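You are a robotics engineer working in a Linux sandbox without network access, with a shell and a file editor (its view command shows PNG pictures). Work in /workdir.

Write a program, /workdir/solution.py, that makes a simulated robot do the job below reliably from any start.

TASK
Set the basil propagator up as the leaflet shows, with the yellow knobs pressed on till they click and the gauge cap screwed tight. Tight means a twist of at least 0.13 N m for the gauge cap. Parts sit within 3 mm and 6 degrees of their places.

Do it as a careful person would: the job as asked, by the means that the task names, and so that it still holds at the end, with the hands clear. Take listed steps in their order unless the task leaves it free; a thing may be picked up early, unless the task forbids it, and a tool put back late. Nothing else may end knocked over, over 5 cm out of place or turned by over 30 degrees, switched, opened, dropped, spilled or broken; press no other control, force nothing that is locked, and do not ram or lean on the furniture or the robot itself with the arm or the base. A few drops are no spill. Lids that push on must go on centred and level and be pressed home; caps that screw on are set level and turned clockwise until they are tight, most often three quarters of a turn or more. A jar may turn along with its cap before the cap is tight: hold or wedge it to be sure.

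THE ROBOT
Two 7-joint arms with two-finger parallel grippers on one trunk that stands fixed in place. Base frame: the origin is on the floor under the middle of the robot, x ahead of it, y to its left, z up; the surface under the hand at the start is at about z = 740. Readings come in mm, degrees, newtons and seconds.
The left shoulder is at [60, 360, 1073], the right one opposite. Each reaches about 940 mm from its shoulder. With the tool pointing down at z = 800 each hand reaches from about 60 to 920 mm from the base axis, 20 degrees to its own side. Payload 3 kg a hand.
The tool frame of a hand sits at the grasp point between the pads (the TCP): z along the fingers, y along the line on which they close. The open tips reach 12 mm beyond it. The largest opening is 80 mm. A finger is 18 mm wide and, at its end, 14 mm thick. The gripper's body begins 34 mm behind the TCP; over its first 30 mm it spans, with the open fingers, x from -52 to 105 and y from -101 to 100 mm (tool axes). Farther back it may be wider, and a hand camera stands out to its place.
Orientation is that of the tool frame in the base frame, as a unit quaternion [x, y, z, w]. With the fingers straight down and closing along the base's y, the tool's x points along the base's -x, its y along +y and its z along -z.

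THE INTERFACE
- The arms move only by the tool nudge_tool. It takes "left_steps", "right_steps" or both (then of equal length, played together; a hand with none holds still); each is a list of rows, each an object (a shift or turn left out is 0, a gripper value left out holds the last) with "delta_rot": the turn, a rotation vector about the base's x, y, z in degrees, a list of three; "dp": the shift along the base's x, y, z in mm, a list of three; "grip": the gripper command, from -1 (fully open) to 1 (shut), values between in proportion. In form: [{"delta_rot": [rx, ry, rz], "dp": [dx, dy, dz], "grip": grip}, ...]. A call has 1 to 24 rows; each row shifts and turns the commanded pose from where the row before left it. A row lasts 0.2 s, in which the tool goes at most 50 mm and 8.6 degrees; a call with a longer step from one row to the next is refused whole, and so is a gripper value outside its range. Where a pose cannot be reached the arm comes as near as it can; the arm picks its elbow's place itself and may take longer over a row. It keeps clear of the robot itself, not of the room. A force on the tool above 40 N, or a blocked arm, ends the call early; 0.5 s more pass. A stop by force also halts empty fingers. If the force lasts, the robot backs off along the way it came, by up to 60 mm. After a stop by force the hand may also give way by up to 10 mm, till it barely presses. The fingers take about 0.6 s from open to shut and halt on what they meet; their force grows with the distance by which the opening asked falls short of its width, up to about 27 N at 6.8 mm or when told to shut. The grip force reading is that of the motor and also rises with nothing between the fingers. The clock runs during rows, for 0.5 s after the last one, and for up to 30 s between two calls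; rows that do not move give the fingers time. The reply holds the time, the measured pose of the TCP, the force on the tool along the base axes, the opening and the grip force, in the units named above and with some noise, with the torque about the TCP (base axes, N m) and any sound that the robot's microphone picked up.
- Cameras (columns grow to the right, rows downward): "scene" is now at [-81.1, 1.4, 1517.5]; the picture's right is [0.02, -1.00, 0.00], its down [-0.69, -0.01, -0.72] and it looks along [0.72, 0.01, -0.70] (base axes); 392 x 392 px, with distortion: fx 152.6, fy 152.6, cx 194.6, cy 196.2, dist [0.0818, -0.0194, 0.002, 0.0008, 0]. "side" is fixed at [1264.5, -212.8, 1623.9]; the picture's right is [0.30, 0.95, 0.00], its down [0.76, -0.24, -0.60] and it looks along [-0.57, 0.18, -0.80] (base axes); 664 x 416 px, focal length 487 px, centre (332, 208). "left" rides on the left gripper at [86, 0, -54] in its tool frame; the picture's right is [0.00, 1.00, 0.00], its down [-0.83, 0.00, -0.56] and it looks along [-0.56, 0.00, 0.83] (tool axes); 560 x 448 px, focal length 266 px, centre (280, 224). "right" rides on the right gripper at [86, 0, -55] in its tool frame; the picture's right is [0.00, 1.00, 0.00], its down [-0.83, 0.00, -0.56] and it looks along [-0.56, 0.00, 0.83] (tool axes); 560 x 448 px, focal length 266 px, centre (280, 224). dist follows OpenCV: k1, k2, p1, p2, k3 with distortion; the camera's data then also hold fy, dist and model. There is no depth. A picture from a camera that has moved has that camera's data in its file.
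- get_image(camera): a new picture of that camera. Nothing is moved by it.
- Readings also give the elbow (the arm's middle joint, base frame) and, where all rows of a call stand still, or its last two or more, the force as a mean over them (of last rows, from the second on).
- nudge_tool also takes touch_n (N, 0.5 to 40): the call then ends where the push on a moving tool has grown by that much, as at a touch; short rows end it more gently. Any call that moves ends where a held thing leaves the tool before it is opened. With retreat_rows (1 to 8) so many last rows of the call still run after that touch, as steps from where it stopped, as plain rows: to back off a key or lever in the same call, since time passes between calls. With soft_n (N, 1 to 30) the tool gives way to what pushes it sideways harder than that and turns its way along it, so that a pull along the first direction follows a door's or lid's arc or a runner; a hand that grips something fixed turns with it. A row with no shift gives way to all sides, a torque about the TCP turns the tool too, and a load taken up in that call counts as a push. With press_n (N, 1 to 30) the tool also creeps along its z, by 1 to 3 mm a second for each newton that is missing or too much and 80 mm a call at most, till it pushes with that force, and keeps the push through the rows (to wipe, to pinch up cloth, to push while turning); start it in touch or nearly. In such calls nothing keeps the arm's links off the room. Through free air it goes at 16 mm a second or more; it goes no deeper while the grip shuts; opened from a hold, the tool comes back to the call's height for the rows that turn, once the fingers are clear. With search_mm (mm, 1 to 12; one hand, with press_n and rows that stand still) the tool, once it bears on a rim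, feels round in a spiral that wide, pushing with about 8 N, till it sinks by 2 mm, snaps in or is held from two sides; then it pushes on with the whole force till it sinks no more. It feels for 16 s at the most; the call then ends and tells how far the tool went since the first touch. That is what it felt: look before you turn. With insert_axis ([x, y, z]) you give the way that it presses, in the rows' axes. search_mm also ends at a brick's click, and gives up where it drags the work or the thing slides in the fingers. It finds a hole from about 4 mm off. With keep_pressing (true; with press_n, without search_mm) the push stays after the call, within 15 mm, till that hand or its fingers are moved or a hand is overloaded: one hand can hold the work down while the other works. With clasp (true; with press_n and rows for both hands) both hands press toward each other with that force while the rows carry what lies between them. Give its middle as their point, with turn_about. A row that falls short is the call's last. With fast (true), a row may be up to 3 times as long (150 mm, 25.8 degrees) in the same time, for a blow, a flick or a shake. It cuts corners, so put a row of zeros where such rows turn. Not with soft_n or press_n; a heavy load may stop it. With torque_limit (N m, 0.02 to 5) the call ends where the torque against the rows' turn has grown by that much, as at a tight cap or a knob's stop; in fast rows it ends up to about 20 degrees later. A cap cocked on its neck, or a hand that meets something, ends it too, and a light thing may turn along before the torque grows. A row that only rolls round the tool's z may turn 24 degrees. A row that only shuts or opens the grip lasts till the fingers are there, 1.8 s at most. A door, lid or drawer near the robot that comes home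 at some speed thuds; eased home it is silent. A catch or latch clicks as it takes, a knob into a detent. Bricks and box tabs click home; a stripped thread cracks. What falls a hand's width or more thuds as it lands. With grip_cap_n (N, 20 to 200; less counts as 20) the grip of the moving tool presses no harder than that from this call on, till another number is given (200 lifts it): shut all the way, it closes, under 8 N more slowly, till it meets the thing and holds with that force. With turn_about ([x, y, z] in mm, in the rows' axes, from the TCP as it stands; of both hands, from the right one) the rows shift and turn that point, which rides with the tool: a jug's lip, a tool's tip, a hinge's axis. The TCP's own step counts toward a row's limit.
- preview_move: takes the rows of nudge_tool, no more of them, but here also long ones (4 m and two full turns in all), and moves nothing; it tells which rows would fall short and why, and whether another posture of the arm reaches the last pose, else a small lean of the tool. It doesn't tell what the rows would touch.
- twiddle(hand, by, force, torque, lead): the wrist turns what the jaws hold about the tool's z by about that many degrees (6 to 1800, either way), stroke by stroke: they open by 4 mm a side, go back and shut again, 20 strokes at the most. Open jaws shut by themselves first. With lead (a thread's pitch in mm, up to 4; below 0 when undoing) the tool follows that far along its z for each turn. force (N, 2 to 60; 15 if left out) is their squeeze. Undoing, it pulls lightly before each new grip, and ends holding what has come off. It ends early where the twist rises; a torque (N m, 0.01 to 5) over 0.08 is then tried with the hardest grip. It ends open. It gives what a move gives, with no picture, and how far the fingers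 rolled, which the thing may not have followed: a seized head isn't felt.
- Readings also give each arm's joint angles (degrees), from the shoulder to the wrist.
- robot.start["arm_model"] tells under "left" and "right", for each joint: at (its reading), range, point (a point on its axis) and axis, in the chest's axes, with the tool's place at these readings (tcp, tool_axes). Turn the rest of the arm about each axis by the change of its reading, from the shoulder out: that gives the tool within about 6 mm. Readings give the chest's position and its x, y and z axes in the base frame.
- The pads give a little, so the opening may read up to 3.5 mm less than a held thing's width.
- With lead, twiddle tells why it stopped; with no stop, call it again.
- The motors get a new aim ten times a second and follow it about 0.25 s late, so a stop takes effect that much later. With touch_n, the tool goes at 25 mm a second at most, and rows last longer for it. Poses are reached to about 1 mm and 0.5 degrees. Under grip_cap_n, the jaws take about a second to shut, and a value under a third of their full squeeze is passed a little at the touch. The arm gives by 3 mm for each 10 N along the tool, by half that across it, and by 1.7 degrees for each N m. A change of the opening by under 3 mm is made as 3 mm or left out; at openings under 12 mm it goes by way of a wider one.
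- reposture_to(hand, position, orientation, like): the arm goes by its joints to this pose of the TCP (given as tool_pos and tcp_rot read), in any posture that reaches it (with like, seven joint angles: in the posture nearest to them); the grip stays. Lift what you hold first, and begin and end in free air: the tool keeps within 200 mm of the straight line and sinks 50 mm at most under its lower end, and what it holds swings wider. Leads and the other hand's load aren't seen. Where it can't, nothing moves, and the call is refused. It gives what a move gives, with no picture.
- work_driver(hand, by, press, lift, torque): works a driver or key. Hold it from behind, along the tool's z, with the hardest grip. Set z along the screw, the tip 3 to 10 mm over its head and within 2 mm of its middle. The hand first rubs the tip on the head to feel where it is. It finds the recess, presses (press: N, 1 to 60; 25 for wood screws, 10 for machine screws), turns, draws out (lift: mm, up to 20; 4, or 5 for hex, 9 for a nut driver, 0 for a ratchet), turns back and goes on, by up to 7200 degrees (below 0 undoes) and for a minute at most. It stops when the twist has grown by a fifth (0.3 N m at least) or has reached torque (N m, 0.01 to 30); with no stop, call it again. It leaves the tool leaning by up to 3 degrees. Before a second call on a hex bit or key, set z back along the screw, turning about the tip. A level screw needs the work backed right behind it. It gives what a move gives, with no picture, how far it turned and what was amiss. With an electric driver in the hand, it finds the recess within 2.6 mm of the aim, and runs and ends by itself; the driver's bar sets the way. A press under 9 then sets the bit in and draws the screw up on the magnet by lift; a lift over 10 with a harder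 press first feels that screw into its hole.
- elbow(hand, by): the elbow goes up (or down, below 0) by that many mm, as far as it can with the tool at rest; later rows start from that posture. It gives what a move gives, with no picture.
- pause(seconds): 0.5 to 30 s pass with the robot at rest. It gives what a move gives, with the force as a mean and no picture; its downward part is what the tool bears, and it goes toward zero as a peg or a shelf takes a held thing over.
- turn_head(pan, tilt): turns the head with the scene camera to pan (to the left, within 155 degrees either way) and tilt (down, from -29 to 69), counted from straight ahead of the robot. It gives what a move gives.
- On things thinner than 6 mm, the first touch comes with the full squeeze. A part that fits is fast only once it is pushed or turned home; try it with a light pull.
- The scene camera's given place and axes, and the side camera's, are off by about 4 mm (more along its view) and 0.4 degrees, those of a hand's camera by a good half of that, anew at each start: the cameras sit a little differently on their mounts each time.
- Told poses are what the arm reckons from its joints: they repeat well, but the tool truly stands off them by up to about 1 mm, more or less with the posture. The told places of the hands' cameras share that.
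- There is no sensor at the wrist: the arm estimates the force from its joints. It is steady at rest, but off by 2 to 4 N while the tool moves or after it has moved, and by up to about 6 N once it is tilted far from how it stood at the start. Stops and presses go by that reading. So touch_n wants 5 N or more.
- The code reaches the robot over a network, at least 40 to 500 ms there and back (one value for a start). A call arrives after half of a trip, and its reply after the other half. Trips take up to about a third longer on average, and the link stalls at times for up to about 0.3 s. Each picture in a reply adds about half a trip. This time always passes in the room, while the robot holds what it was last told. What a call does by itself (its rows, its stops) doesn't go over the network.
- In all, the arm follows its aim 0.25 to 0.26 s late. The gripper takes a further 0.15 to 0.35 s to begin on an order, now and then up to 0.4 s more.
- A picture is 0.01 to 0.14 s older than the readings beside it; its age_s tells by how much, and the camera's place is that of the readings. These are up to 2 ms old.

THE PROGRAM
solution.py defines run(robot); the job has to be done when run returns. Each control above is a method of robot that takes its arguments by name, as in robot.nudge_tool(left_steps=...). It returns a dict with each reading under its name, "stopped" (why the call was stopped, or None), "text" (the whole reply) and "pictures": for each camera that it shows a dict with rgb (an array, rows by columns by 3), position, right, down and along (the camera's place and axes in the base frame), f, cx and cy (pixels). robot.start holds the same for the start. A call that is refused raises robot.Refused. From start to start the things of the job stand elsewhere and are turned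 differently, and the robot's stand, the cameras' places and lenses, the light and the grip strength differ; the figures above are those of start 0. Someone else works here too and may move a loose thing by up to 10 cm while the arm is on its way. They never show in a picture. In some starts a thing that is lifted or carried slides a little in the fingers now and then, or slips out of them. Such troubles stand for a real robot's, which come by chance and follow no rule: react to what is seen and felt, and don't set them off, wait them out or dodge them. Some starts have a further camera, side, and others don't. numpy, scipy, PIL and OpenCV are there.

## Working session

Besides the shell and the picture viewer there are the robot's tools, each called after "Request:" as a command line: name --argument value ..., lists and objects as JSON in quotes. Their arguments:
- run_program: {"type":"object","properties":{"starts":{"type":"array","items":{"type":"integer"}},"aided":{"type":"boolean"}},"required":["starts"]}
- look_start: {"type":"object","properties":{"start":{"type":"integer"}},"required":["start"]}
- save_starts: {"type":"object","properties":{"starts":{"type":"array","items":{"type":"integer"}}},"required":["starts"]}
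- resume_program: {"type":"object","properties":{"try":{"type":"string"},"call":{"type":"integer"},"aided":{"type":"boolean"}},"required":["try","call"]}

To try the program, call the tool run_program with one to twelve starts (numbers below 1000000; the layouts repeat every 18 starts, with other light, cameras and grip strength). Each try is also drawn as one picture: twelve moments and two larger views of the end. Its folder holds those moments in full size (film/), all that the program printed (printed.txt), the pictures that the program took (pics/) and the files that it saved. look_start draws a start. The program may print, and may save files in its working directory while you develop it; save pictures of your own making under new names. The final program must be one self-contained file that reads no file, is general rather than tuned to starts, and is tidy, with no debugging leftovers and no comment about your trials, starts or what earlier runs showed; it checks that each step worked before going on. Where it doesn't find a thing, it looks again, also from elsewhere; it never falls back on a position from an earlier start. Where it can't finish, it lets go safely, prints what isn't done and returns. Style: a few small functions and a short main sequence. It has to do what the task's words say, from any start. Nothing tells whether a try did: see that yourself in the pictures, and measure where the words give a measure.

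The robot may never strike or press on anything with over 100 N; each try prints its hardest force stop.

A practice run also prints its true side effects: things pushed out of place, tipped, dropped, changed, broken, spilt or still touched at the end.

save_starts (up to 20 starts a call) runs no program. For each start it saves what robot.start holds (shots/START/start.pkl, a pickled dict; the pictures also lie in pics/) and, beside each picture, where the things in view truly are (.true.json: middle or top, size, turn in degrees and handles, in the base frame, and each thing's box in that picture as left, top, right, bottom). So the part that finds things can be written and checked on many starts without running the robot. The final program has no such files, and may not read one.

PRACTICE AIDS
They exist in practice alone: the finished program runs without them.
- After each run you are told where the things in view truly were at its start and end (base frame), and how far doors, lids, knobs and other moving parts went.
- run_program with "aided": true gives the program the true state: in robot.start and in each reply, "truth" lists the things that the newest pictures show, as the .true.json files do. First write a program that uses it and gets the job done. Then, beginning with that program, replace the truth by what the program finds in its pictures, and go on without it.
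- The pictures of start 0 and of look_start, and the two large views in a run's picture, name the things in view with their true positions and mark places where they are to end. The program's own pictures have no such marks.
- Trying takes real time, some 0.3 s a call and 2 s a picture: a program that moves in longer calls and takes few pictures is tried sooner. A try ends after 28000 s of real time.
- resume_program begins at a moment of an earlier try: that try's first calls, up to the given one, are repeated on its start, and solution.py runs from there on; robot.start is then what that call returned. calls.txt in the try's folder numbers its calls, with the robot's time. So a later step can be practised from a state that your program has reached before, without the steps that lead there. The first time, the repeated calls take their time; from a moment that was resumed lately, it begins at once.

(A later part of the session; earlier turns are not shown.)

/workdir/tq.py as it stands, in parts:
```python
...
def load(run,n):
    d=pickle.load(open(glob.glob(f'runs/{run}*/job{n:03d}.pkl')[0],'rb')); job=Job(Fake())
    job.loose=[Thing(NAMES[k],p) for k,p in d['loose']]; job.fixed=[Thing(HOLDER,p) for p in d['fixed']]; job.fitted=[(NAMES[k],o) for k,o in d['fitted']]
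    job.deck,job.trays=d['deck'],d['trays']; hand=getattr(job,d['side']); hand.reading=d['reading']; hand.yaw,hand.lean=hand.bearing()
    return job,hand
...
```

View /workdir/v/end0.png

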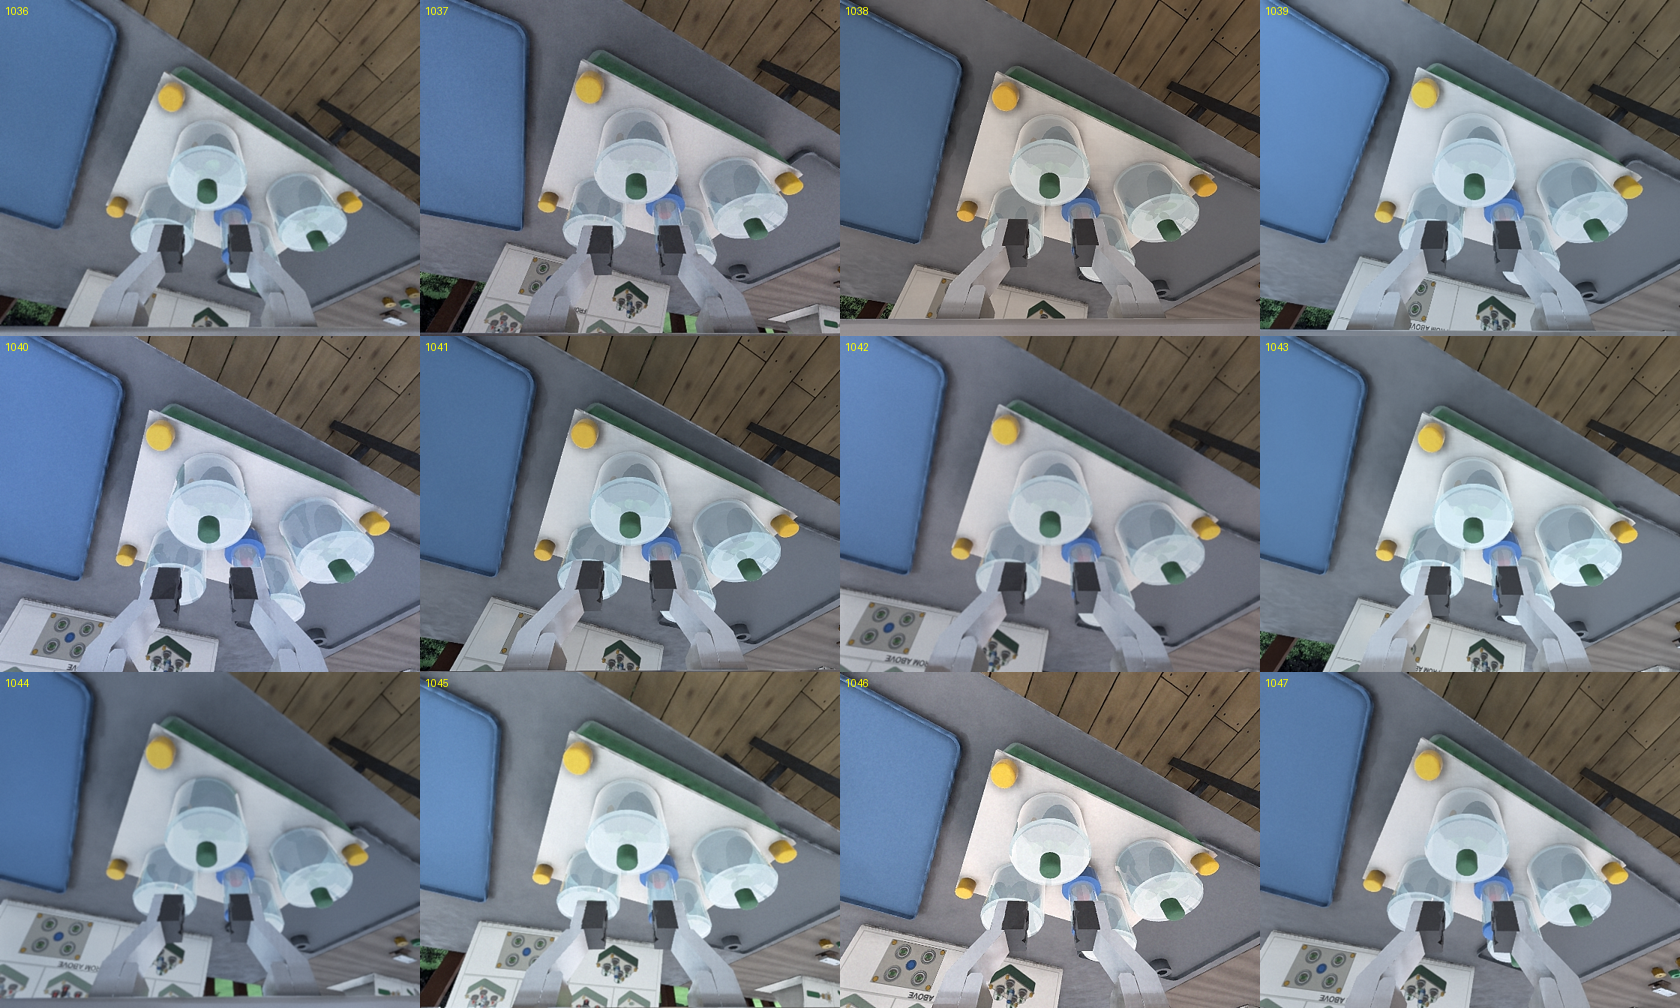

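View /workdir/v/knobs.png

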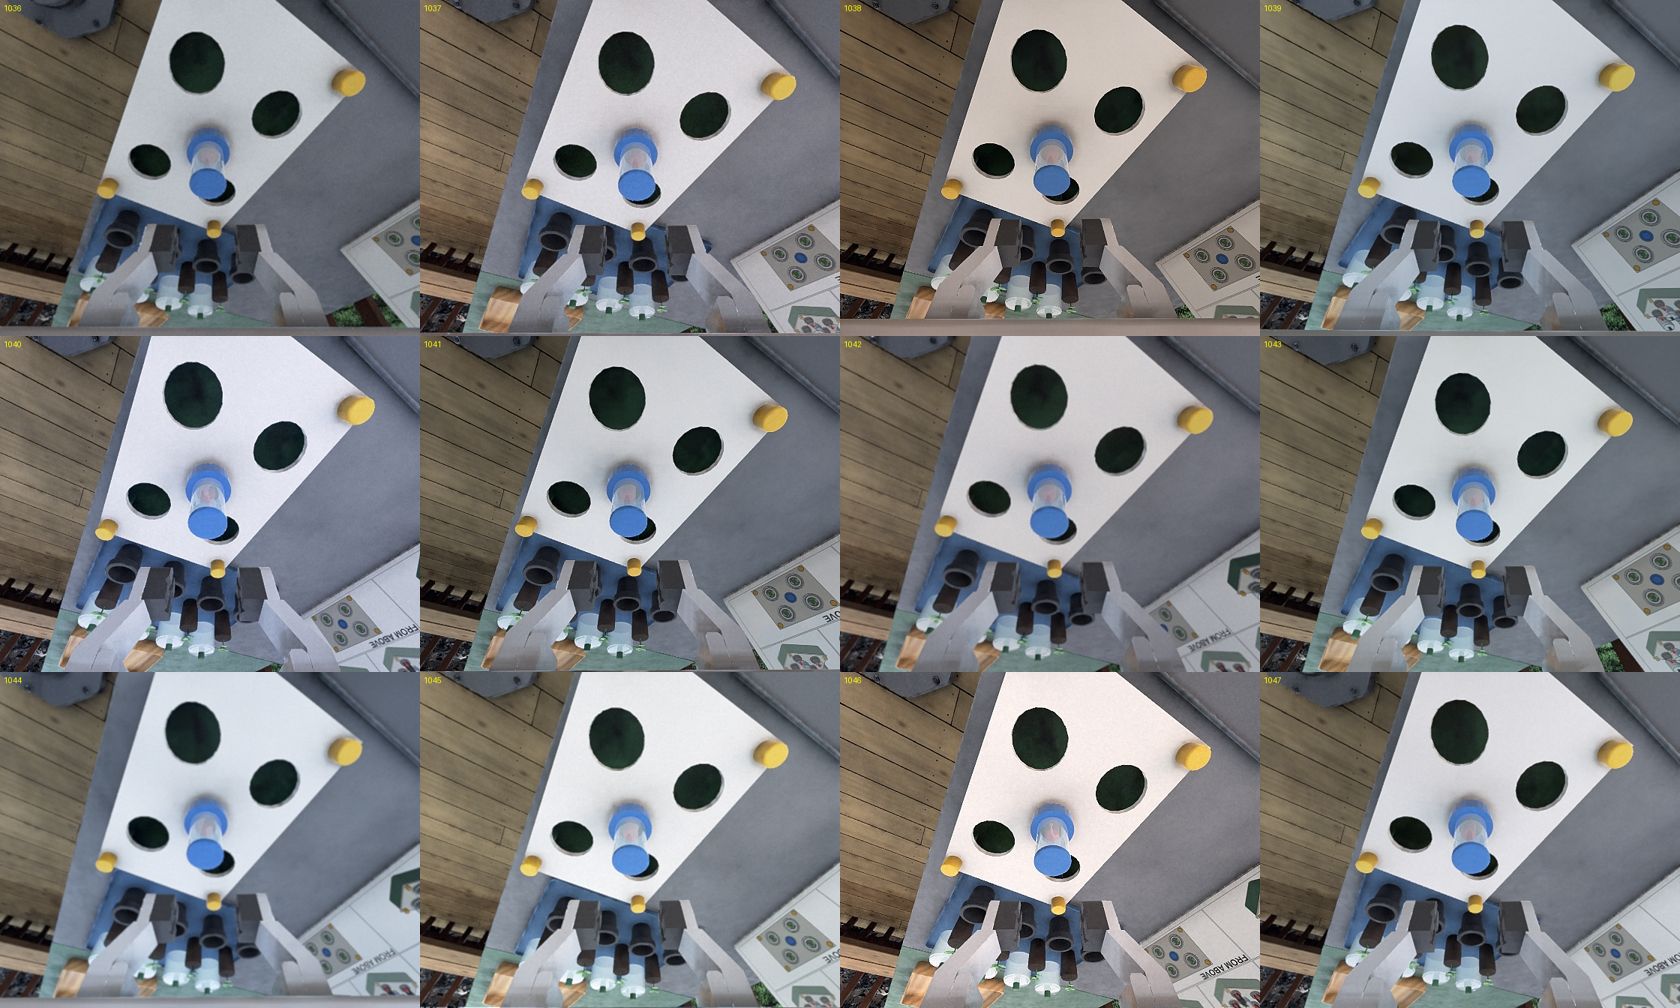

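```bash
cd /workdir; python - <<'E'
import pickle,glob,json
f=sorted(glob.glob('runs/035_start*/t*.pkl'))[40]; t=pickle.load(open(f,'rb')); print(f,type(t)); print(str(t)[:700])
E
cat ev.py | head -50; sed -n '/^def line_up/,/^def at_deck/p' src/e_job.py; awk '/INSTALL seedling/{n++} n==2' runs/041_start1028/log.txt | head -60 | cut -c1-175
```

```text
runs/035_start296/t041.pkl <class 'list'>
[{'name': 'propagator tank', 'centre': [640.0, -42.0, 778.0], 'size': [230.0, 160.0, 76.0], 'yaw': -90.0, 'tilt': 0, 'foot_top_z': [740.0, 816.0]}, {'name': 'planting deck', 'centre': [640.0, -43.0, 814.0], 'size': [230.0, 160.0, 28.0], 'yaw': -90.0, 'tilt': 0, 'foot_top_z': [800.0, 828.0]}, {'name': 'level float', 'centre': [859.0, 295.0, 796.0], 'size': [20.0, 20.0, 98.0], 'yaw': -90.0, 'tilt': 0, 'foot_top_z': [747.0, 845.0]}, {'name': 'seedling pot', 'centre': [612.0, -275.0, 766.0], 'size': [51.0, 51.0, 45.0], 'yaw': -91.0, 'tilt': 0, 'foot_top_z': [744.0, 789.0]}, {'name': 'basil seedling', 'centre': [610.0, -357.0, 780.0], 'size': [34.0, 34.0, 73.0], 'yaw': 179.0, 'tilt': 0, 'foot_top
import sys,glob,re
# ev.py RUN part [max lines per event]: condensed story of every install with a trouble
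run,part=sys.argv[1:3]; cap=int(sys.argv[3]) if len(sys.argv)>3 else 12
def short(l):
    l=re.sub(r'-?\d+\.\d*(e-?\d+)?',lambda m:(f'{float(m.group()):.0f}' if abs(float(m.group()))>=3 else f'{float(m.group()):.2g}'),l)
    return re.sub(r' +',' ',l).replace('[ ','[').replace(' ]',']').strip()
for f in sorted(glob.glob(f'runs/{run}*/log.txt')):
    ev=[]; cur=None
    for i,l in enumerate(open(f),1):
        if l.startswith('INSTALL'): cur=[l.split('(')[0][8:].strip(),i,[]]; ev.append(cur)
        if cur is None: continue
        if l.startswith('FETCH'):
            m=re.match(r'FETCH (.*?) \[(.*?)\] \[(.*?)\]',l); p=[float(x) for x in m[3].split()]; q=[float(x) for x in m[2].split()]
            import math
            cur[2].append(f'F({"" if m[1]==cur[0] else m[1]+" "}{p[0]:.0f},{p[1]:.0f} t{math.hypot(p[4],p[5]):.0f} l{q[0]:.0f} y{q[1]:.0f} g{q[3]:.0f})@{i}')
        elif l.startswith('PUT'):
            v=[float(x) for x in re.findall(r'-?\d+\.?\d*',l)]; cur[2].append(f'P(m{v[0]:.0f} {v[1]:.0f},{v[2]:.0f} y{v[4]:.0f} l{v[5]:.0f})')
        elif l.startswith('TROUBLE'): cur[2].append('T:'+' '.join(l.split()[1:-1]).replace('the '+cur[0],'').replace('dropped on purpose','DROP').strip())
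        elif l.startswith('GAVE'): cur[2].append('GAVE UP')
        elif l.startswith('Traceback'): cur[2].append('CRASH')
        elif l.startswith('#') and re.search('passed its limit|blocked',l): cur[2].append('FORCE')
    for name,i,e in ev:
        if (part=='all' or name==part) and len(e)>1:
            print(f.split('/')[1][4:].replace('start',''),name,' '.join(e[:cap]), f'..+{len(e)-cap} {e[-1]}' if len(e)>cap else '')
def line_up(job, hand, offset):
    """Look at the held part and its seat from two heights; returns where its foot is to go."""
    part, views = hand.held.part, []
    for height in (50, 15):
        hand.go(job.seat(offset)[:3] + (ENTRY[part] + height) * UP - hand.axes @ hand.load[1], step=20)
        views.append(hand.check_load().without([hand.held]))
    follow_deck(job, views)
    seat = job.seat(offset)
    if part is KNOB:
        seat, _ = fit(views, STUD, seat, [1, 1, 0, 0, 0, 0], 4)
    elif part in (SEEDLING, DOME):
        pot, _ = fit(views, POT_RIM, job.seat((*offset[:2], -28)), [1, 1, 1, 0, 0, 0], 4)
        seat[:2] = (seat[:2] + pot[:2]) / 2
    return seat[:3]


def insert(job, hand, offset):
    """Lower the held part to its seat; where it stands up on an edge, try again a little to the side."""
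    part = hand.held.part
    for aside in (0, 0, 1.5, -1.5, 3, -3):
        goal = line_up(job, hand, offset) - hand.axes @ hand.load[1] + aside * turn(z=hand.yaw)[:, 0]
        hand.settle(goal + (ENTRY[part] + 3) * UP)
        short = hand.lower(goal - 2 * UP * (part in (KNOB, CAP)))
        log('short', hand.tcp - goal)
        if short < (7 if part in (KNOB, CAP) else 4):
            return
    raise Trouble(f'the {part.name} does not go into its place')


def bring(job, hand, part, offset):
    """Fetch a part and put it on its seat; a knob is pressed on, harder till it clicks."""
    yaw = fetch(job, hand, part, job.seat(offset))
    above = job.seat(offset)[:3] + (ENTRY[part] + 50) * UP
    carry(job, hand, above - tool_axes(yaw, hand.lean) @ hand.load[1], yaw, hand.lean)
    insert(job, hand, offset)
    if part is KNOB:
        for force in (15, 22, 30):
            if not hand.heard('snap', 'click'):
                hand.press(force, [{}] * 8)
        hand.press(4, [{}] * 6)
    let_go(hand)


def at_deck(step, job, hand, *args):
INSTALL seedling (-53, -41, -23)
FETCH seedling [  0.    1.1 -18.   14. ] [ 697.3 -348.   743.9    0.     0.     0. ] job012
#468 751.8 nudge r n1  [684.3, -3.0, 909.6] F [-1.3, 1.0, -0.4] Tz -0.14 w 44.2 J [0, 48, 41, 82, -33, 62, 37] 
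#469 756.0 nudge r n18  [696.8, -348.4, 909.9] F [-0.5, 0.8, -0.7] Tz -0.09 w 44.2 J [-48, 42, 56, 105, -42, 57, -64] 
  look 89 right tcp [ 697.  -348.2  910. ] yaw 91 lean 0 w 44.2
  fit seedling v[89] -> [ 697.7 -347.8  743.9    0.     0.     0. ] d [0.5 0.2 0.  0.  0.  0. ] m 0.85 
#472 761.9 nudge r n20  [698.0, -348.2, 910.0] F [-0.1, 1.0, -1.6] Tz -0.2 w 44.2 J [-35, 33, 40, 106, -28, 51, 17] 
#473 762.8 nudge r n2  [697.7, -347.3, 861.4] F [0.4, 0.0, 0.9] Tz -0.17 w 44.2 J [-34, 38, 38, 106, -32, 46, 20] 
  look 90 right tcp [ 697.6 -347.3  861.6] yaw 1 lean 0 w 44.2
  fit seedling v[89, 90] -> [ 697.7 -347.6  743.2    0.     0.     0. ] d [-0.   0.2 -0.6  0.   0.   0. ] m 0.88 
  fit seedling v[90] -> [ 697.6 -347.6  743.2    0.     0.     0. ] d [-0. -0.  0.  0.  0.  0.] m 0.87 
#476 765.5 nudge r n4  [697.3, -347.4, 836.7] F [0.1, 1.0, -0.2] Tz -0.12 w 44.2 J [-32, 41, 36, 105, -34, 45, 21] 
#477 768.2 nudge r n9 {'touch_n': 6} [698.0, -347.2, 796.6] F [0.7, 1.2, -0.2] Tz 0.1 w 44.2 J [-30, 45, 33, 104, -36, 41, 22] 
cramped False short 0.3555869154974971
#478 769.3 nudge r n1  [698.0, -347.2, 796.6] F [0.7, 1.1, -0.2] Tz 0.1 w 33.5 J [-30, 45, 33, 104, -36, 41, 22] 
held 33.5 0.5
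#479 770.9 nudge r n5  [698.0, -347.1, 796.6] F [0.8, 1.2, -0.2] Tz 0.1 w 33.5 J [-30, 45, 33, 104, -36, 41, 22] 
pinch 33.3 0 33.5
#480 772.1 nudge r n1  [698.0, -347.1, 796.6] F [0.8, 1.2, -0.2] Tz 0.09 w 43.4 J [-30, 45, 33, 104, -36, 41, 22] 
#481 772.9 nudge r n1  [698.1, -348.5, 796.4] F [1.0, 1.1, -0.5] Tz 0.06 w 43.4 J [-30, 45, 33, 104, -36, 41, 22] 
#482 774.8 nudge r n1  [698.4, -347.5, 796.5] F [0.6, 0.5, -0.2] Tz 0.01 w 33.2 J [-30, 45, 33, 104, -36, 41, 22] 
held 33.2 0.0
#483 776.4 nudge r n5  [698.4, -347.6, 796.4] F [0.6, 0.5, -0.2] Tz 0.01 w 33.3 J [-30, 45, 33, 104, -36, 41, 22] 
pinch 33.2 0 33.3
#484 777.2 nudge r n1  [697.7, -347.3, 806.7] F [1.4, 1.2, -0.2] Tz -0.18 w 33.3 J [-30, 44, 34, 105, -35, 42, 22] 
  look 91 right tcp [ 697.7 -347.2  806.8] yaw 1 lean 0 w 33.3
  fit seedling v[91] -> [ 695.8 -348.3  757.8    0.5    0.3   -0.9] d [-1.1 -0.6 -0.6  0.   0.9 -1. ] m 0.77 
  fit seedling v[91] -> [ 697.1 -348.3  755.7    0.5    0.4   -2.4] d [ 0.2 -0.6  2.2  0.   1.  -2.5] m 0.82 
  fit seedling v[91] -> [ 697.1 -348.3  755.5    0.5    0.4   -2.2] d [ 0.3 -0.6  6.1  0.   1.  -2.3] m 0.82 
  fit seedling v[91] -> [ 697.3 -348.2  746.2    0.5    0.3   -1. ] d [ 0.4 -0.5  0.7  0.   0.9 -1.1] m 0.50 
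  fit seedling v[91] -> [ 697.3 -348.2  745.3    0.5    0.4   -0.4] d [ 0.4 -0.4  3.9  0.   1.  -0.5] m 0.49 
in hand [-0.3 -0.6 -2.1] [ 1.  -2.3] 0.82
#487 780.5 nudge r n7  [697.5, -347.5, 958.3] F [0.1, 0.8, 0.4] Tz -0.08 w 33.3 J [-38, 29, 44, 105, -24, 56, 15] 
#488 783.1 nudge r n10  [682.9, -108.6, 958.2] F [-1.3, 1.3, -0.8] Tz -0.08 w 33.3 J [-13, 35, 42, 95, -26, 60, 55] 
#489 784.1 nudge r n2  [682.7, -108.1, 921.1] F [0.4, 2.4, -2.0] Tz -0.06 w 33.3 J [-11, 38, 39, 97, -28, 55, 57] 
#490 784.9 nudge r n1  [681.6, -108.4, 919.6] F [0.7, 2.4, -2.0] Tz -0.04 w 33.3 J [-11, 38, 40, 97, -28, 56, 56] 
  look 92 right tcp [ 681.7 -108.4  919.7] yaw -18 lean 0 w 33.3
  fit seedling v[92] -> [ 679.6 -108.6  871.2  -18.1    0.    -1.2] d [-0.8  0.3 -0.1  0.   0.1 -1.6] m 0.73 
  fit seedling v[92] -> [ 680.9 -108.9  868.5  -18.1   -0.6   -3.1] d [ 0.5 -0.1  2.2  0.  -0.5 -3.5] m 0.92 
  fit seedling v[92] -> [ 681.  -109.   868.4  -18.1   -0.5   -2.9] d [ 0.6 -0.1  6.1  0.  -0.4 -3.3] m 0.91 
  fit seedling v[92] -> [ 680.8 -108.9  860.   -18.1    0.1   -0.9] d [ 0.5 -0.   1.8  0.   0.2 -1.3] m 0.45 
  fit seedling v[92] -> [ 680.9 -108.9  855.8  -18.1    0.3    0.1] d [ 0.5 -0.1  1.6  0.   0.4 -0.3] m 0.40 
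in hand [-0.5  0.1 -2.2] [-0.5 -3.5] 0.92
#493 787.4 nudge r n3  [682.5, -108.3, 885.0] F [0.1, 2.9, -1.2] Tz -0.11 w 33.3 J [-11, 41, 39, 97, -31, 53, 58] 
  look 93 right tcp [ 682.6 -108.3  885.2] yaw -18 lean 0 w 33.3
  fit seedling v[93] -> [ 681.1 -108.5  834.3  -18.1   -0.2   -1.3] d [-0.1  0.2 -2.3  0.  -0.1 -1.7] m 0.64 
  fit seedling v[93] -> [ 681.1 -108.5  834.   -18.1   -0.1   -1. ] d [-0.1  0.2  2.4  0.   0.1 -1.4] m 0.66 
  fit seedling v[93] -> [ 681.2 -108.8  825.4  -18.1    0.     1. ] d [-0.  -0.1 -2.1  0.   0.2  0.5] m 0.45 
  fit seedling v[93] -> [ 681.1 -108.7  821.4  -18.1    0.4    2. ] d [-0.  -0.  -2.1  0.   0.6  1.6] m 0.48 
  fit seedling v[93] -> [ 681.4 -108.8  820.5  -18.1    0.4    1.9] d [ 0.2 -0.1  1.   0.   0.5  1.5] m 0.47 
in hand [ 0.1  0.2 -2.4] [ 0.1 -1.4] 0.66
  fit deck v[92, 93] -> [642.  -55.2 800.   88.4   0.    0. ] d [ 0.2 -0.3  0.  -0.2  0.   0. ] m 1.00 
  fit pot v[92, 93] -> [ 682.  -109.9  771.8    0.     0.     0. ] d [ 0.5 -0.6 -0.2  0.   0.   0. ] m 0.98 
#496 789.9 nudge r n2  [683.5, -109.4, 873.6] F [0.4, 1.9, -1.5] Tz -0.07 w 33.3 J [-10, 42, 38, 97, -32, 52, 58] 
#497 794.0 nudge r n18 {'touch_n': 6} [683.6, -109.8, 831.0] F [-0.1, 1.7, -0.6] Tz -0.02 w 33.3 J [-8, 46, 35, 97, -34, 48, 59] 
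short [ 0.5 -0.4  0.3]
#498 795.2 nudge r n1  [683.4, -109.8, 831.1] F [-0.2, 1.7, -0.4] Tz 0.0 w 44.2 J [-8, 46, 35, 97, -34, 48, 60] 
#499 797.2 nudge r n7  [683.3, -110.0, 910.0] F [-0.8, 1.4, -0.1] Tz -0.26 w 44.2 J [-12, 39, 40, 97, -29, 55, 57] 
#500 798.0 nudge r n1  [681.5, -108.3, 910.0] F [-0.6, 0.9, 0.1] Tz -0.25 w 44.2 J [-12, 39, 40, 97, -29, 55, 57] 
  look 94 right tcp [ 681.5 -108.3  909.9] yaw -18 lean 0 w 44.2
```

```bash
cd /workdir && md5sum solution.py && ls && ls src && wc -l src/* && cat build.sh
```

```text
d0f453876799271653a2bb955c54d9ac  solution.py
__pycache__
build.sh
caltest.py
core.py
core_016.py
dv.py
ed.py
endviews.py
ev.py
final.py
final_037.py
last.py
lg.sh
lg2.sh
lib0.py
meas.py
mont.py
offl.py
pics
pt.py
runs
sg.py
sh2.py
shape.py
shots
solution.py
src
src_016
src_019
src_023
src_027
src_030
src_031
src_034
src_035
src_036
src_037
src_041
src_old
st.py
start0
strip.py
summ.py
t_1024.py
t_1024b.py
t_assign.py
t_deck.py
t_ex.py
t_loc.py
t_rt.py
t_same.py
t_se.py
t_sh.py
t_stock.py
t_thr.py
t_tray.py
t_z.py
t_zoom.py
tp.py
tp2.py
tq.py
tq2.py
tq3.py
tq4.py
tr.py
tr2.py
tr3.py
tr4.py
tr5.py
tv.py
v
x
x_left.py
x_resume.py
zoom.py
a_head.py
b_parts.py
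c_see.py
d_hand.py
e_job.py
f_steps.py
z_dev.py
   80 src/a_head.py
  128 src/b_parts.py
  209 src/c_see.py
  419 src/d_hand.py
  513 src/e_job.py
  164 src/f_steps.py
   81 src/z_dev.py
 1594 total
#!/bin/sh
cd /workdir; cat src/[a-y]_*.py > core.py; python3 strip.py
if [ "$1" = final ]; then cp final.py solution.py; else cat core.py src/z_dev.py $1 > solution.py; fi
python3 -m py_compile solution.py
```

```bash
cd /workdir && cat src/a_head.py src/b_parts.py src/c_see.py
```

```text
"""Assemble the basil propagator in the order of its leaflet.

The right hand slides the tank to where both arms reach it. The left hand fits the deck, the
four knobs, the float and the gauge cap; the right hand fits the pots, seedlings and domes.
Parts are found by fitting their outlines to the pictures of the hand cameras.
Units are mm, degrees and newtons. A pose is (x, y, z, yaw, tip about x, tip about y).
"""
from contextlib import suppress
from copy import copy
from dataclasses import dataclass, field, replace
from functools import cache
from itertools import product

import cv2
import numpy as np
from scipy.ndimage import gaussian_filter1d, map_coordinates
from scipy.optimize import linear_sum_assignment
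from scipy.spatial.transform import Rotation

TABLE, TRAY, RIM, DECK_TOP = 740.0, 744.0, 800.0, 805.0
UP = np.array([0.0, 0.0, 1.0])


class Trouble(Exception):
    """A step that could not be done."""


def require(condition, trouble):
    if not condition:
        raise Trouble(trouble)


def turn(x=0.0, y=0.0, z=0.0):
    return Rotation.from_rotvec([x, y, z], degrees=True).as_matrix()


def pose_at(x, y, z, yaw=0.0):
    return np.array([x, y, z, yaw, 0.0, 0.0])


def axes_of(pose):
    return turn(pose[4], pose[5]) @ turn(z=pose[3])


def direction(vector):
    return float(np.degrees(np.arctan2(vector[1], vector[0])))


def tipped(tilt, heading):
    """The tips about x and y that tilt the top of a part toward a heading."""
    return tilt * turn(z=heading)[:2, 1]


def pose_of(position, axes):
    top = axes[:, 2]
    tips = tipped(direction((top[2], np.hypot(top[0], top[1]))), direction(top))
    return np.r_[position, direction(turn(*tips).T @ axes[:, 0]), tips]


def tilt_of(pose):
    return abs(wrap(np.hypot(pose[4], pose[5])))


def upright(pose):
    return tilt_of(pose) < 8


def placed(points, pose):
    """Points of a part, given from the middle of its foot, in the base frame."""
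    return np.asarray(points) @ axes_of(pose).T + pose[:3]


def apart(a, b):
    return float(np.hypot(a[0] - b[0], a[1] - b[1]))


def wrap(angle, period=360.0):
    return (angle + period / 2) % period - period / 2


# ---------------------------------------------------------------- the parts

COLOURS = {'light': (0.33, 0.33, 0.33), 'dim': (-0.33, -0.33, -0.33), 'black': (0.5, -0.2, -1.0),
           'yellow': (0.5, 0.3, -0.8), 'red': (1.0, -0.6, -0.4), 'green': (-1.0, 2.0, -1.0),
           'blue': (-1.0, 0.0, 1.0), 'brown': (1.0, -0.3, -1.2)}


def ring(radius, z, x=0.0, y=0.0):
    a = np.linspace(0, 2 * np.pi, 32, endpoint=False)
    return np.c_[x + radius * np.cos(a), y + radius * np.sin(a), np.full(32, z)]


def corners(x, y):
    return [(x, y), (x, -y), (-x, -y), (-x, y)]


def oblong(length, width, radius, z):
    return np.vstack([ring(radius, z, x, y) for x, y in corners(length / 2 - radius, width / 2 - radius)])


@dataclass
class Piece:
    """A convex piece of a part, spanned by level loops, or a hole that is seen through all its loops."""
    colour: str
    loops: list
    hole: bool = False


@dataclass(eq=False)
class Part:
    name: str
    pieces: list
    columns: list                   # (x, y, radius, height) of upright cylinders that enclose it
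    grasp: float = 0                # height of the fingertips over its foot when it is held
    width: float = 0                # its width there
    rests: tuple = (0,)             # tilts at which it can rest on a flat floor
    fallen: tuple = (360, 0, 0)     # the tilt from which another grasp and width hold, and those
    round: bool = True


@dataclass(eq=False)
class Thing:
    part: Part
    pose: np.ndarray


STUDS, POT_HOLES = corners(103, 68), corners(53, 41)
TANK_WALL = (77.5, 0, 36)       # where the TCP holds the tank, from its middle
DECK_ON_TRAY = (-58, 0, 0)      # the room for the deck, from the middle of its tray
TANK = Part('tank',
            [Piece('green', [oblong(228, 158, 14, 60), oblong(227, 157, 14, 4)])]
            + [Piece('green', [ring(3.2, 60, *s), ring(3.2, 73, *s), ring(2, 76, *s)]) for s in STUDS],
            [(x, y, 16, 65) for x, y in product(range(-100, 101, 25), range(-66, 67, 22))
             if abs(x) > 90 or abs(y) > 60],
            round=False)
DECK = Part('deck',
            [Piece('light', [oblong(230, 160, 0.1, 5), oblong(230, 160, 0.1, 0)])]
            + [Piece('dim', [ring(22.5, 5, *h), ring(22.5, -0.7, *h)], hole=True) for h in POT_HOLES]
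            + [Piece('dim', [ring(4.2, 5, *s)], hole=True) for s in STUDS],
            [(0, 0, 14.5, 28)], grasp=10, width=30, round=False)
KNOB = Part('knob',
            [Piece('yellow', [ring(9, 0), ring(9, 13.7), ring(8, 14.7)]), Piece('dim', [ring(3.4, 0)], hole=True)],
            [(0, 0, 9, 15)], grasp=3.5, width=18, rests=(0, 90, 180))
FLOAT = Part('float',
             [Piece('red', [ring(6, 82.5), ring(6, 96), ring(5, 97.5)]), Piece('red', [ring(3, 30), ring(3, 82.5)]),
              Piece('light', [ring(10, 0), ring(10, 25.5), ring(3, 30)])],
             [(0, 0, 10, 30), (0, 0, 6, 98)], grasp=86.5, width=12, rests=(0, 93))
CAP = Part('gauge cap',
           [Piece('blue', [ring(19, 0), ring(19, 15)]), Piece('blue', [ring(12.9, 54.6), ring(12.9, 57)])],
           [(0, 0, 19, 15), (0, 0, 13, 58)], grasp=35, width=28, rests=(0, 98, 180), fallen=(120, 2, 38))
POT = Part('pot',
           [Piece('black', [ring(25.1, 33.7), ring(25.1, 44), ring(24, 45)]), Piece('dim', [ring(19.7, 45)], hole=True),
            Piece('black', [ring(18.8, 0), ring(20, 33.7)])],
           [(0, 0, 25.5, 45)], grasp=34.5, width=51, rests=(0, 79, 180), fallen=(120, 8, 40))
SEEDLING = Part('seedling',
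                [Piece('brown', [ring(14.7, 0.5), ring(16.9, 50)])],
                [(0, 0, 17, 73)], grasp=41, width=34.2, rests=(0, 88), fallen=(45, 20, 34.2))
DOME = Part('dome',
            [Piece('dim', [ring(7, 50), ring(7, 61), ring(6, 62)]),
             Piece('light', [ring(29.5, 0), ring(29.5, 45), ring(27, 49)])],
            [(0, 0, 30, 52), (0, 0, 7, 64)], grasp=53, width=14, rests=(0, 90, 149), fallen=(120, 2, 59))

# What is only looked at or kept clear of.
STUD = Part('stud', [Piece('green', [ring(3.2, 0), ring(3.2, 8), ring(2, 11)])], [(0, 0, 3.2, 11)])
FLOAT_HEAD = Part('float', FLOAT.pieces[:1], FLOAT.columns)
POT_RIM = Part('pot', POT.pieces[:2], POT.columns)
HOLDER = Part('holder', [], [(0, 0, 20, 18)])
TRAY_RIM = Part('tray',
                [Piece('dim', [oblong(320, 274, 14, 6), oblong(320, 274, 14, -2)])],
                [(x, y, 2, 8) for x, y in product(range(-162, 163, 6), range(-138, 139, 6))
                 if abs(x) > 160 or abs(y) > 136],
                round=False)


def points_of(part):
    return np.vstack([loop for piece in part.pieces for loop in piece.loops])


def lowest(part, pose):
    return placed(points_of(part), pose)[:, 2].min()


def middle(part, pose):
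    return placed((0, 0, points_of(part)[:, 2].max() / 2), pose)


def hold_on(part, pose):
    """The height over its foot to which the pads reach along a part, and its width there."""
    return part.fallen[1:] if tilt_of(pose) > part.fallen[0] else (part.grasp, part.width)


def tipping_angle(part):
    points = points_of(part)
    return direction((points[:, 2].max() / 2, points[points[:, 2] < 1, 0].max()))


def resting(part, axes, spot):
    """The pose of a part that is turned as `axes` tells and touches the floor with its middle over a spot."""
    pose = pose_of((0, 0, 0), axes)
    return pose_of(spot[:3] - np.r_[middle(part, pose)[:2], lowest(part, pose)], axes)


def squashed(part, width):
    """The part as it looks when the fingers press it to a width along its y."""
    scale = [1, min(1.0, (width + 0.5) / part.width) if part is POT else 1, 1]
    return replace(part, pieces=[replace(piece, loops=[loop * scale for loop in piece.loops]) for piece in part.pieces])


# ---------------------------------------------------------------- seeing

# By how much a fit may change each value of a pose.
SHIFT, FLAT, FREE = [3, 3, 0, 0, 0, 0], [3, 3, 0, 1.5, 0, 0], [3, 3, 3, 1.5, 1.5, 1.5]


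def finger_points(opening):
    """Convex pieces of the two fingers, in the tool frame."""
    levels = [(11, 10, -1.5, 15.5), (-10.5, 11, -1.5, 18), (-25, 12.5, 9, 27), (-40, 12.5, 9, 27)]
    return [np.array([(sx * x, side * (opening / 2 + y), z) for z, x, *ys in pair for y in ys for sx in (-1, 1)])
            for side in (-1, 1) for pair in zip(levels, levels[1:])]


class View:
    """A picture of a hand camera. `mount` is the camera's offset from its told place."""

    def __init__(self, picture, tcp, axes, opening, mount):
        self.picture, self.mount = picture, mount
        rgb = picture['rgb'].astype(np.float32) + 8
        tint = rgb[::4, ::4].reshape(-1, 3) / rgb[::4, ::4].reshape(-1, 3).mean(1, keepdims=True)
        self.rgb = rgb / np.median(tint[np.ptp(tint, axis=1) <= np.quantile(np.ptp(tint, axis=1), 0.4)], axis=0)
        self.level = cv2.GaussianBlur(self.rgb.max(2), (0, 0), 3)
        u, _, vt = np.linalg.svd(np.array([picture[k] for k in ('right', 'down', 'along')]).T)
        self.axes = u @ vt
        self.clear = np.pad(np.ones(np.subtract(self.level.shape, 6), np.uint8), 3)
        self.cover([piece @ axes.T + tcp for piece in finger_points(opening)])

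    def cover(self, bodies):
        hidden = np.zeros_like(self.clear)
        for body in bodies:
            cv2.fillConvexPoly(hidden, cv2.convexHull(self.project(body).round().astype(np.int32)), 1)
        self.clear = self.clear * (1 - cv2.dilate(hidden, np.ones((5, 5), np.uint8)))

    def without(self, things):
        """The same view, blind where these things stand."""
        view = copy(self)
        view.cover([placed(np.vstack([ring(radius + 1, z, x, y) for x, y, radius, top in thing.part.columns
                                      for z in (0, top)]), thing.pose) for thing in things])
        return view

    def project(self, points, mount=None):
        mount = self.mount if mount is None else mount
        p = self.picture
        q = ((points - p['position']) @ self.axes - mount[:3]) @ turn(*mount[3:])
        q = q[..., :2] / np.maximum(q[..., 2:], 5.0)
        return q * p['f'] + [p['cx'] - 0.5, p['cy'] - 0.5]

    def shade(self, colour):
        return self.rgb @ np.array(COLOURS[colour], np.float32)


def sample(image, pixels, order=1):
    return map_coordinates(image, [pixels[..., 1], pixels[..., 0]], order=order)


def contour(body, flat):
    """Evenly spaced points round the picture `flat` of a convex body, with their outward normals."""
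    hull = cv2.convexHull(flat, returnPoints=False).ravel()
    sides = flat[np.roll(hull, -1)] - flat[hull]
    length = np.linalg.norm(sides, axis=1)
    along = np.linspace(0, length.sum(), int(np.clip(length.sum() / 2.5, 12, 240)), endpoint=False)
    k = np.minimum(np.searchsorted(np.cumsum(length), along, side='right'), len(hull) - 1)
    share = (along - np.cumsum(length)[k] + length[k]) / length[k]
    return (body[hull[k]] + share[:, None] * (body[np.roll(hull, -1)[k]] - body[hull[k]]),
            np.c_[sides[k, 1], -sides[k, 0]] / length[k, None])


def outline(view, part, pose):
    """Yield each piece with the visible points of its contour and the normals that lead off its colour."""
    eye = (view.picture['position'] - pose[:3]) @ axes_of(pose)[:, 2]
    pieces = [p for p in part.pieces if not p.hole or (eye > p.loops[0][0, 2]) == (p.loops[0][0, 2] > 0)]
    bodies = [(piece, body) for piece in pieces for body in (piece.loops if piece.hole else [np.vstack(piece.loops)])]
    flats = [view.project(placed(body, pose)).astype(np.float32) for _, body in bodies]
    for (piece, body), flat in zip(bodies, flats):
        points, normals = contour(body, flat)
        pixels = view.project(placed(points, pose))
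        keep = sample(view.clear, pixels, 0) > 0
        for (other, _), cover in zip(bodies, flats):
            same_hole = other is piece and body is not piece.loops[0]
            same_colour = other.colour == piece.colour and not (other.hole or piece.hole)
            if cover is not flat and (same_hole or same_colour):
                cover = cv2.convexHull(cover)
                depth = np.array([cv2.pointPolygonTest(cover, tuple(map(float, p)), True) for p in pixels])
                keep &= depth > 0 if piece.hole else depth < -1
        yield piece, points[keep], normals[keep]


def find_edges(view, part, pose, reach):
    """Contour points, their normals, the nearby edges in the picture and how strong those are."""
    steps = np.arange(-reach - 2, reach + 2.1, 0.5)
    found = []
    for piece, points, normals in outline(view, part, pose):
        pixels = view.project(placed(points, pose))
        profile = sample(view.shade(piece.colour), pixels[:, None] + steps[:, None] * normals[:, None])
        slope = -gaussian_filter1d(profile, 1.6, axis=1, order=1, mode='nearest')
        best = (slope * (1 - 0.3 * (steps / reach) ** 2))[:, 4:-4].argmax(1) + 4
        a, b, c = (slope[np.arange(len(best)), best + i] for i in (-1, 0, 1))
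        offset = steps[best] + np.clip(0.25 * (a - c) / np.minimum(a - 2 * b + c, -1e-6), -0.5, 0.5)
        strength = 7 * b / sample(view.level, pixels)
        found.append((points, normals, pixels + offset[:, None] * normals, np.clip(strength / 0.15 - 0.3, 0, 1)))
    return [np.concatenate(column) for column in zip(*found)]


def fit(views, part, pose, slack, reach=6, mount_slack=np.zeros(6)):
    """Fit a pose, and the camera's mount if it has slack, to the edges in the pictures.

    `slack` is the expected error of each value; zero holds it fixed. A last value takes up the
    bleeding of edges. Returns the pose and the share of the outline that lies on an edge."""
    start = np.r_[pose, views[0].mount, 0.0]
    slack = np.r_[slack, mount_slack, 0.3]
    free, values = np.flatnonzero(slack), start.copy()
    for span in (reach, reach, (reach + 2) / 2, 2, 2):
        edges = [find_edges(view, part, values[:6], span) for view in views]
        weight = np.concatenate([e[3] for e in edges])
        if len(weight) < 12:
            return pose, 0.0

        def misses(v):
            mount = v[6:12] if mount_slack.any() else None
            return np.concatenate([((view.project(placed(points, v[:6]), mount) - seen) * normals).sum(1)
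                                   for view, (points, normals, seen, _) in zip(views, edges)]) + v[12]

        for _ in range(3):
            miss = misses(values)
            slopes = np.array([(misses(values + 0.01 * np.eye(13)[i]) - miss) / 0.01 for i in free]).T
            w = weight / (1 + (miss / (0.35 * span)) ** 2)
            prior = 1 / slack[free] ** 2
            values[free] -= np.linalg.solve((slopes.T * w) @ slopes + np.diag(prior),
                                            (slopes.T * w) @ miss + prior * (values - start)[free])
        if mount_slack.any():
            views[0].mount[:] = values[6:12]
    half_mm = 0.5 * views[0].picture['f'] / np.linalg.norm(middle(part, pose) - views[0].picture['position'])
    return values[:6], float(np.mean(weight * (np.abs(misses(values)) < max(1.0, half_mm))))


def shows(view, part, pose):
    """Whether a picture shows the part at this very pose."""
    return fit([view], part, pose, [0.3, 0.3, 0, 0, 0, 0], 3)[1] > 0.35


def candidates(views, part, z, area, count):
    """The likeliest poses of an upright part in an area, by a filter matched to its loops."""
    cell = 2.0 if part.round else 3.0
    size = int(max(np.abs(np.vstack(part.pieces[0].loops)[:, :2]).max() * 1.3 + 8, 40) / cell)
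    xs, ys = (np.arange(low - size * cell, high + size * cell, cell) for low, high in (area[:2], area[2:]))
    grid = np.stack(np.meshgrid(xs, ys, [0.0]), -1)[:, :, 0]
    yaws = [0] if part.round else range(0, 180, 5)
    score = np.zeros((len(yaws), len(ys), len(xs)), np.float32)
    for piece in part.pieces if part.round else part.pieces[:1]:
        for loop in piece.loops[:2]:
            plan = 0
            for view in views:
                pixels = view.project(grid + (z + loop[0, 2]) * UP).astype(np.float32)
                tone = view.shade(piece.colour) / cv2.blur(view.level, (41, 41))
                plan = plan + cv2.remap(tone, pixels, None, cv2.INTER_LINEAR, borderMode=cv2.BORDER_REPLICATE)
            for i, yaw in enumerate(yaws):
                disc = np.zeros((2 * size + 1,) * 2, np.float32)
                shape = cv2.convexHull(np.int32(((loop @ turn(z=yaw).T)[:, :2] / cell + size) * 16))
                cv2.fillConvexPoly(disc, shape, 1.0, shift=4)
                kernel = cv2.GaussianBlur(disc, (0, 0), 0.7) - cv2.GaussianBlur(disc, (0, 0), 2.5)
                score[i] += cv2.filter2D(plan, -1, kernel / np.abs(kernel).sum())
    best = score.max(0)
    peaks = best >= cv2.dilate(best, np.ones((7, 7), np.uint8))
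    peaks &= sum(sample(view.clear, view.project(grid + z * UP), 0) for view in views) > 0
    peaks[:size] = peaks[-size:] = peaks[:, :size] = peaks[:, -size:] = False
    spots = sorted(zip(*np.nonzero(peaks)), key=lambda spot: -best[spot])[:count]
    return [pose_at(xs[c], ys[r], z, yaws[score[:, r, c].argmax()]) for r, c in spots]


def detect(views, part, z, area, count=1):
    """Where `count` upright parts may be in an area (x from, x to, y from, y to), as (pose, match), best first."""
    slack, reach = ([5, 5, 0, 0, 0, 0], 4) if part.round else ([5, 5, 0, 3, 0, 0], 8)
    fits = [fit(views, part, pose, slack, reach) for pose in candidates(views, part, z, area, count + 4)]
    found = []
    for pose, match in sorted(fits, key=lambda f: -f[1]):
        if all(apart(pose, other[0]) > 15 for other in found):
            found.append((pose, match))
    return found


def guesses(view, part, tilt, area, floor):
    """The poses in which a part may rest at a tilt with a piece of it at a blot of that piece's colour."""
    eye, headings = np.asarray(view.picture['position']), range(0, 360, 20) if tilt % 180 else [0]
    poses = [resting(part, turn(*tipped(tilt, heading)), floor * UP) for heading in headings]
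    for piece in (piece for piece in part.pieces if not piece.hole):
        body = np.vstack(piece.loops)
        blot = replace(part, pieces=[Piece(piece.colour, [ring(body[:, 0].max(), 0)])])
        for spot, pose in product(candidates([view], blot, floor + part.width / 2, area, 4), poses):
            centre, ray = placed(body.mean(0), pose), spot[:3] - eye
            yield pose + pose_at(*(eye + ray * (centre[2] - eye[2]) / ray[2] - centre))


def locate(views, part, area, floor):
    """The best match (pose, share) for a part that stands or lies in an area, whichever way up."""
    def evidence(pose, share=None):
        weight = np.concatenate([find_edges(view, part, pose, 4)[3] for view in views] + [[0]])
        return (weight.mean() if share is None else share) * np.sqrt(len(weight))

    fits, slack = [(pose_at(*area[::2], floor), 0.0)], [6, 6, 2, 0, 3, 3]
    for tilt in part.rests:
        starts = sorted((pose for view in views[:2] for pose in guesses(view, part, tilt, area, floor)), key=evidence)
        fits += [fit(views, part, pose, slack, 8) for pose in starts[-30 if tilt % 180 else -4:]]
    pose, _ = max(fits, key=lambda f: evidence(*f))
    foot, top = pose[:3], placed((0, 0, points_of(part)[:, 2].max()), pose)
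    ends = [pose, pose_of(top, axes_of(pose) @ turn(180))] if 45 < tilt_of(pose) < 135 else []
    fits += [fit(views, part, end + pose_at(*shift * (top - foot)), slack, 6)
             for end, shift in product(ends, (-0.3, -0.15, 0, 0.15, 0.3))]
    return max(fits, key=lambda f: evidence(*f))
```

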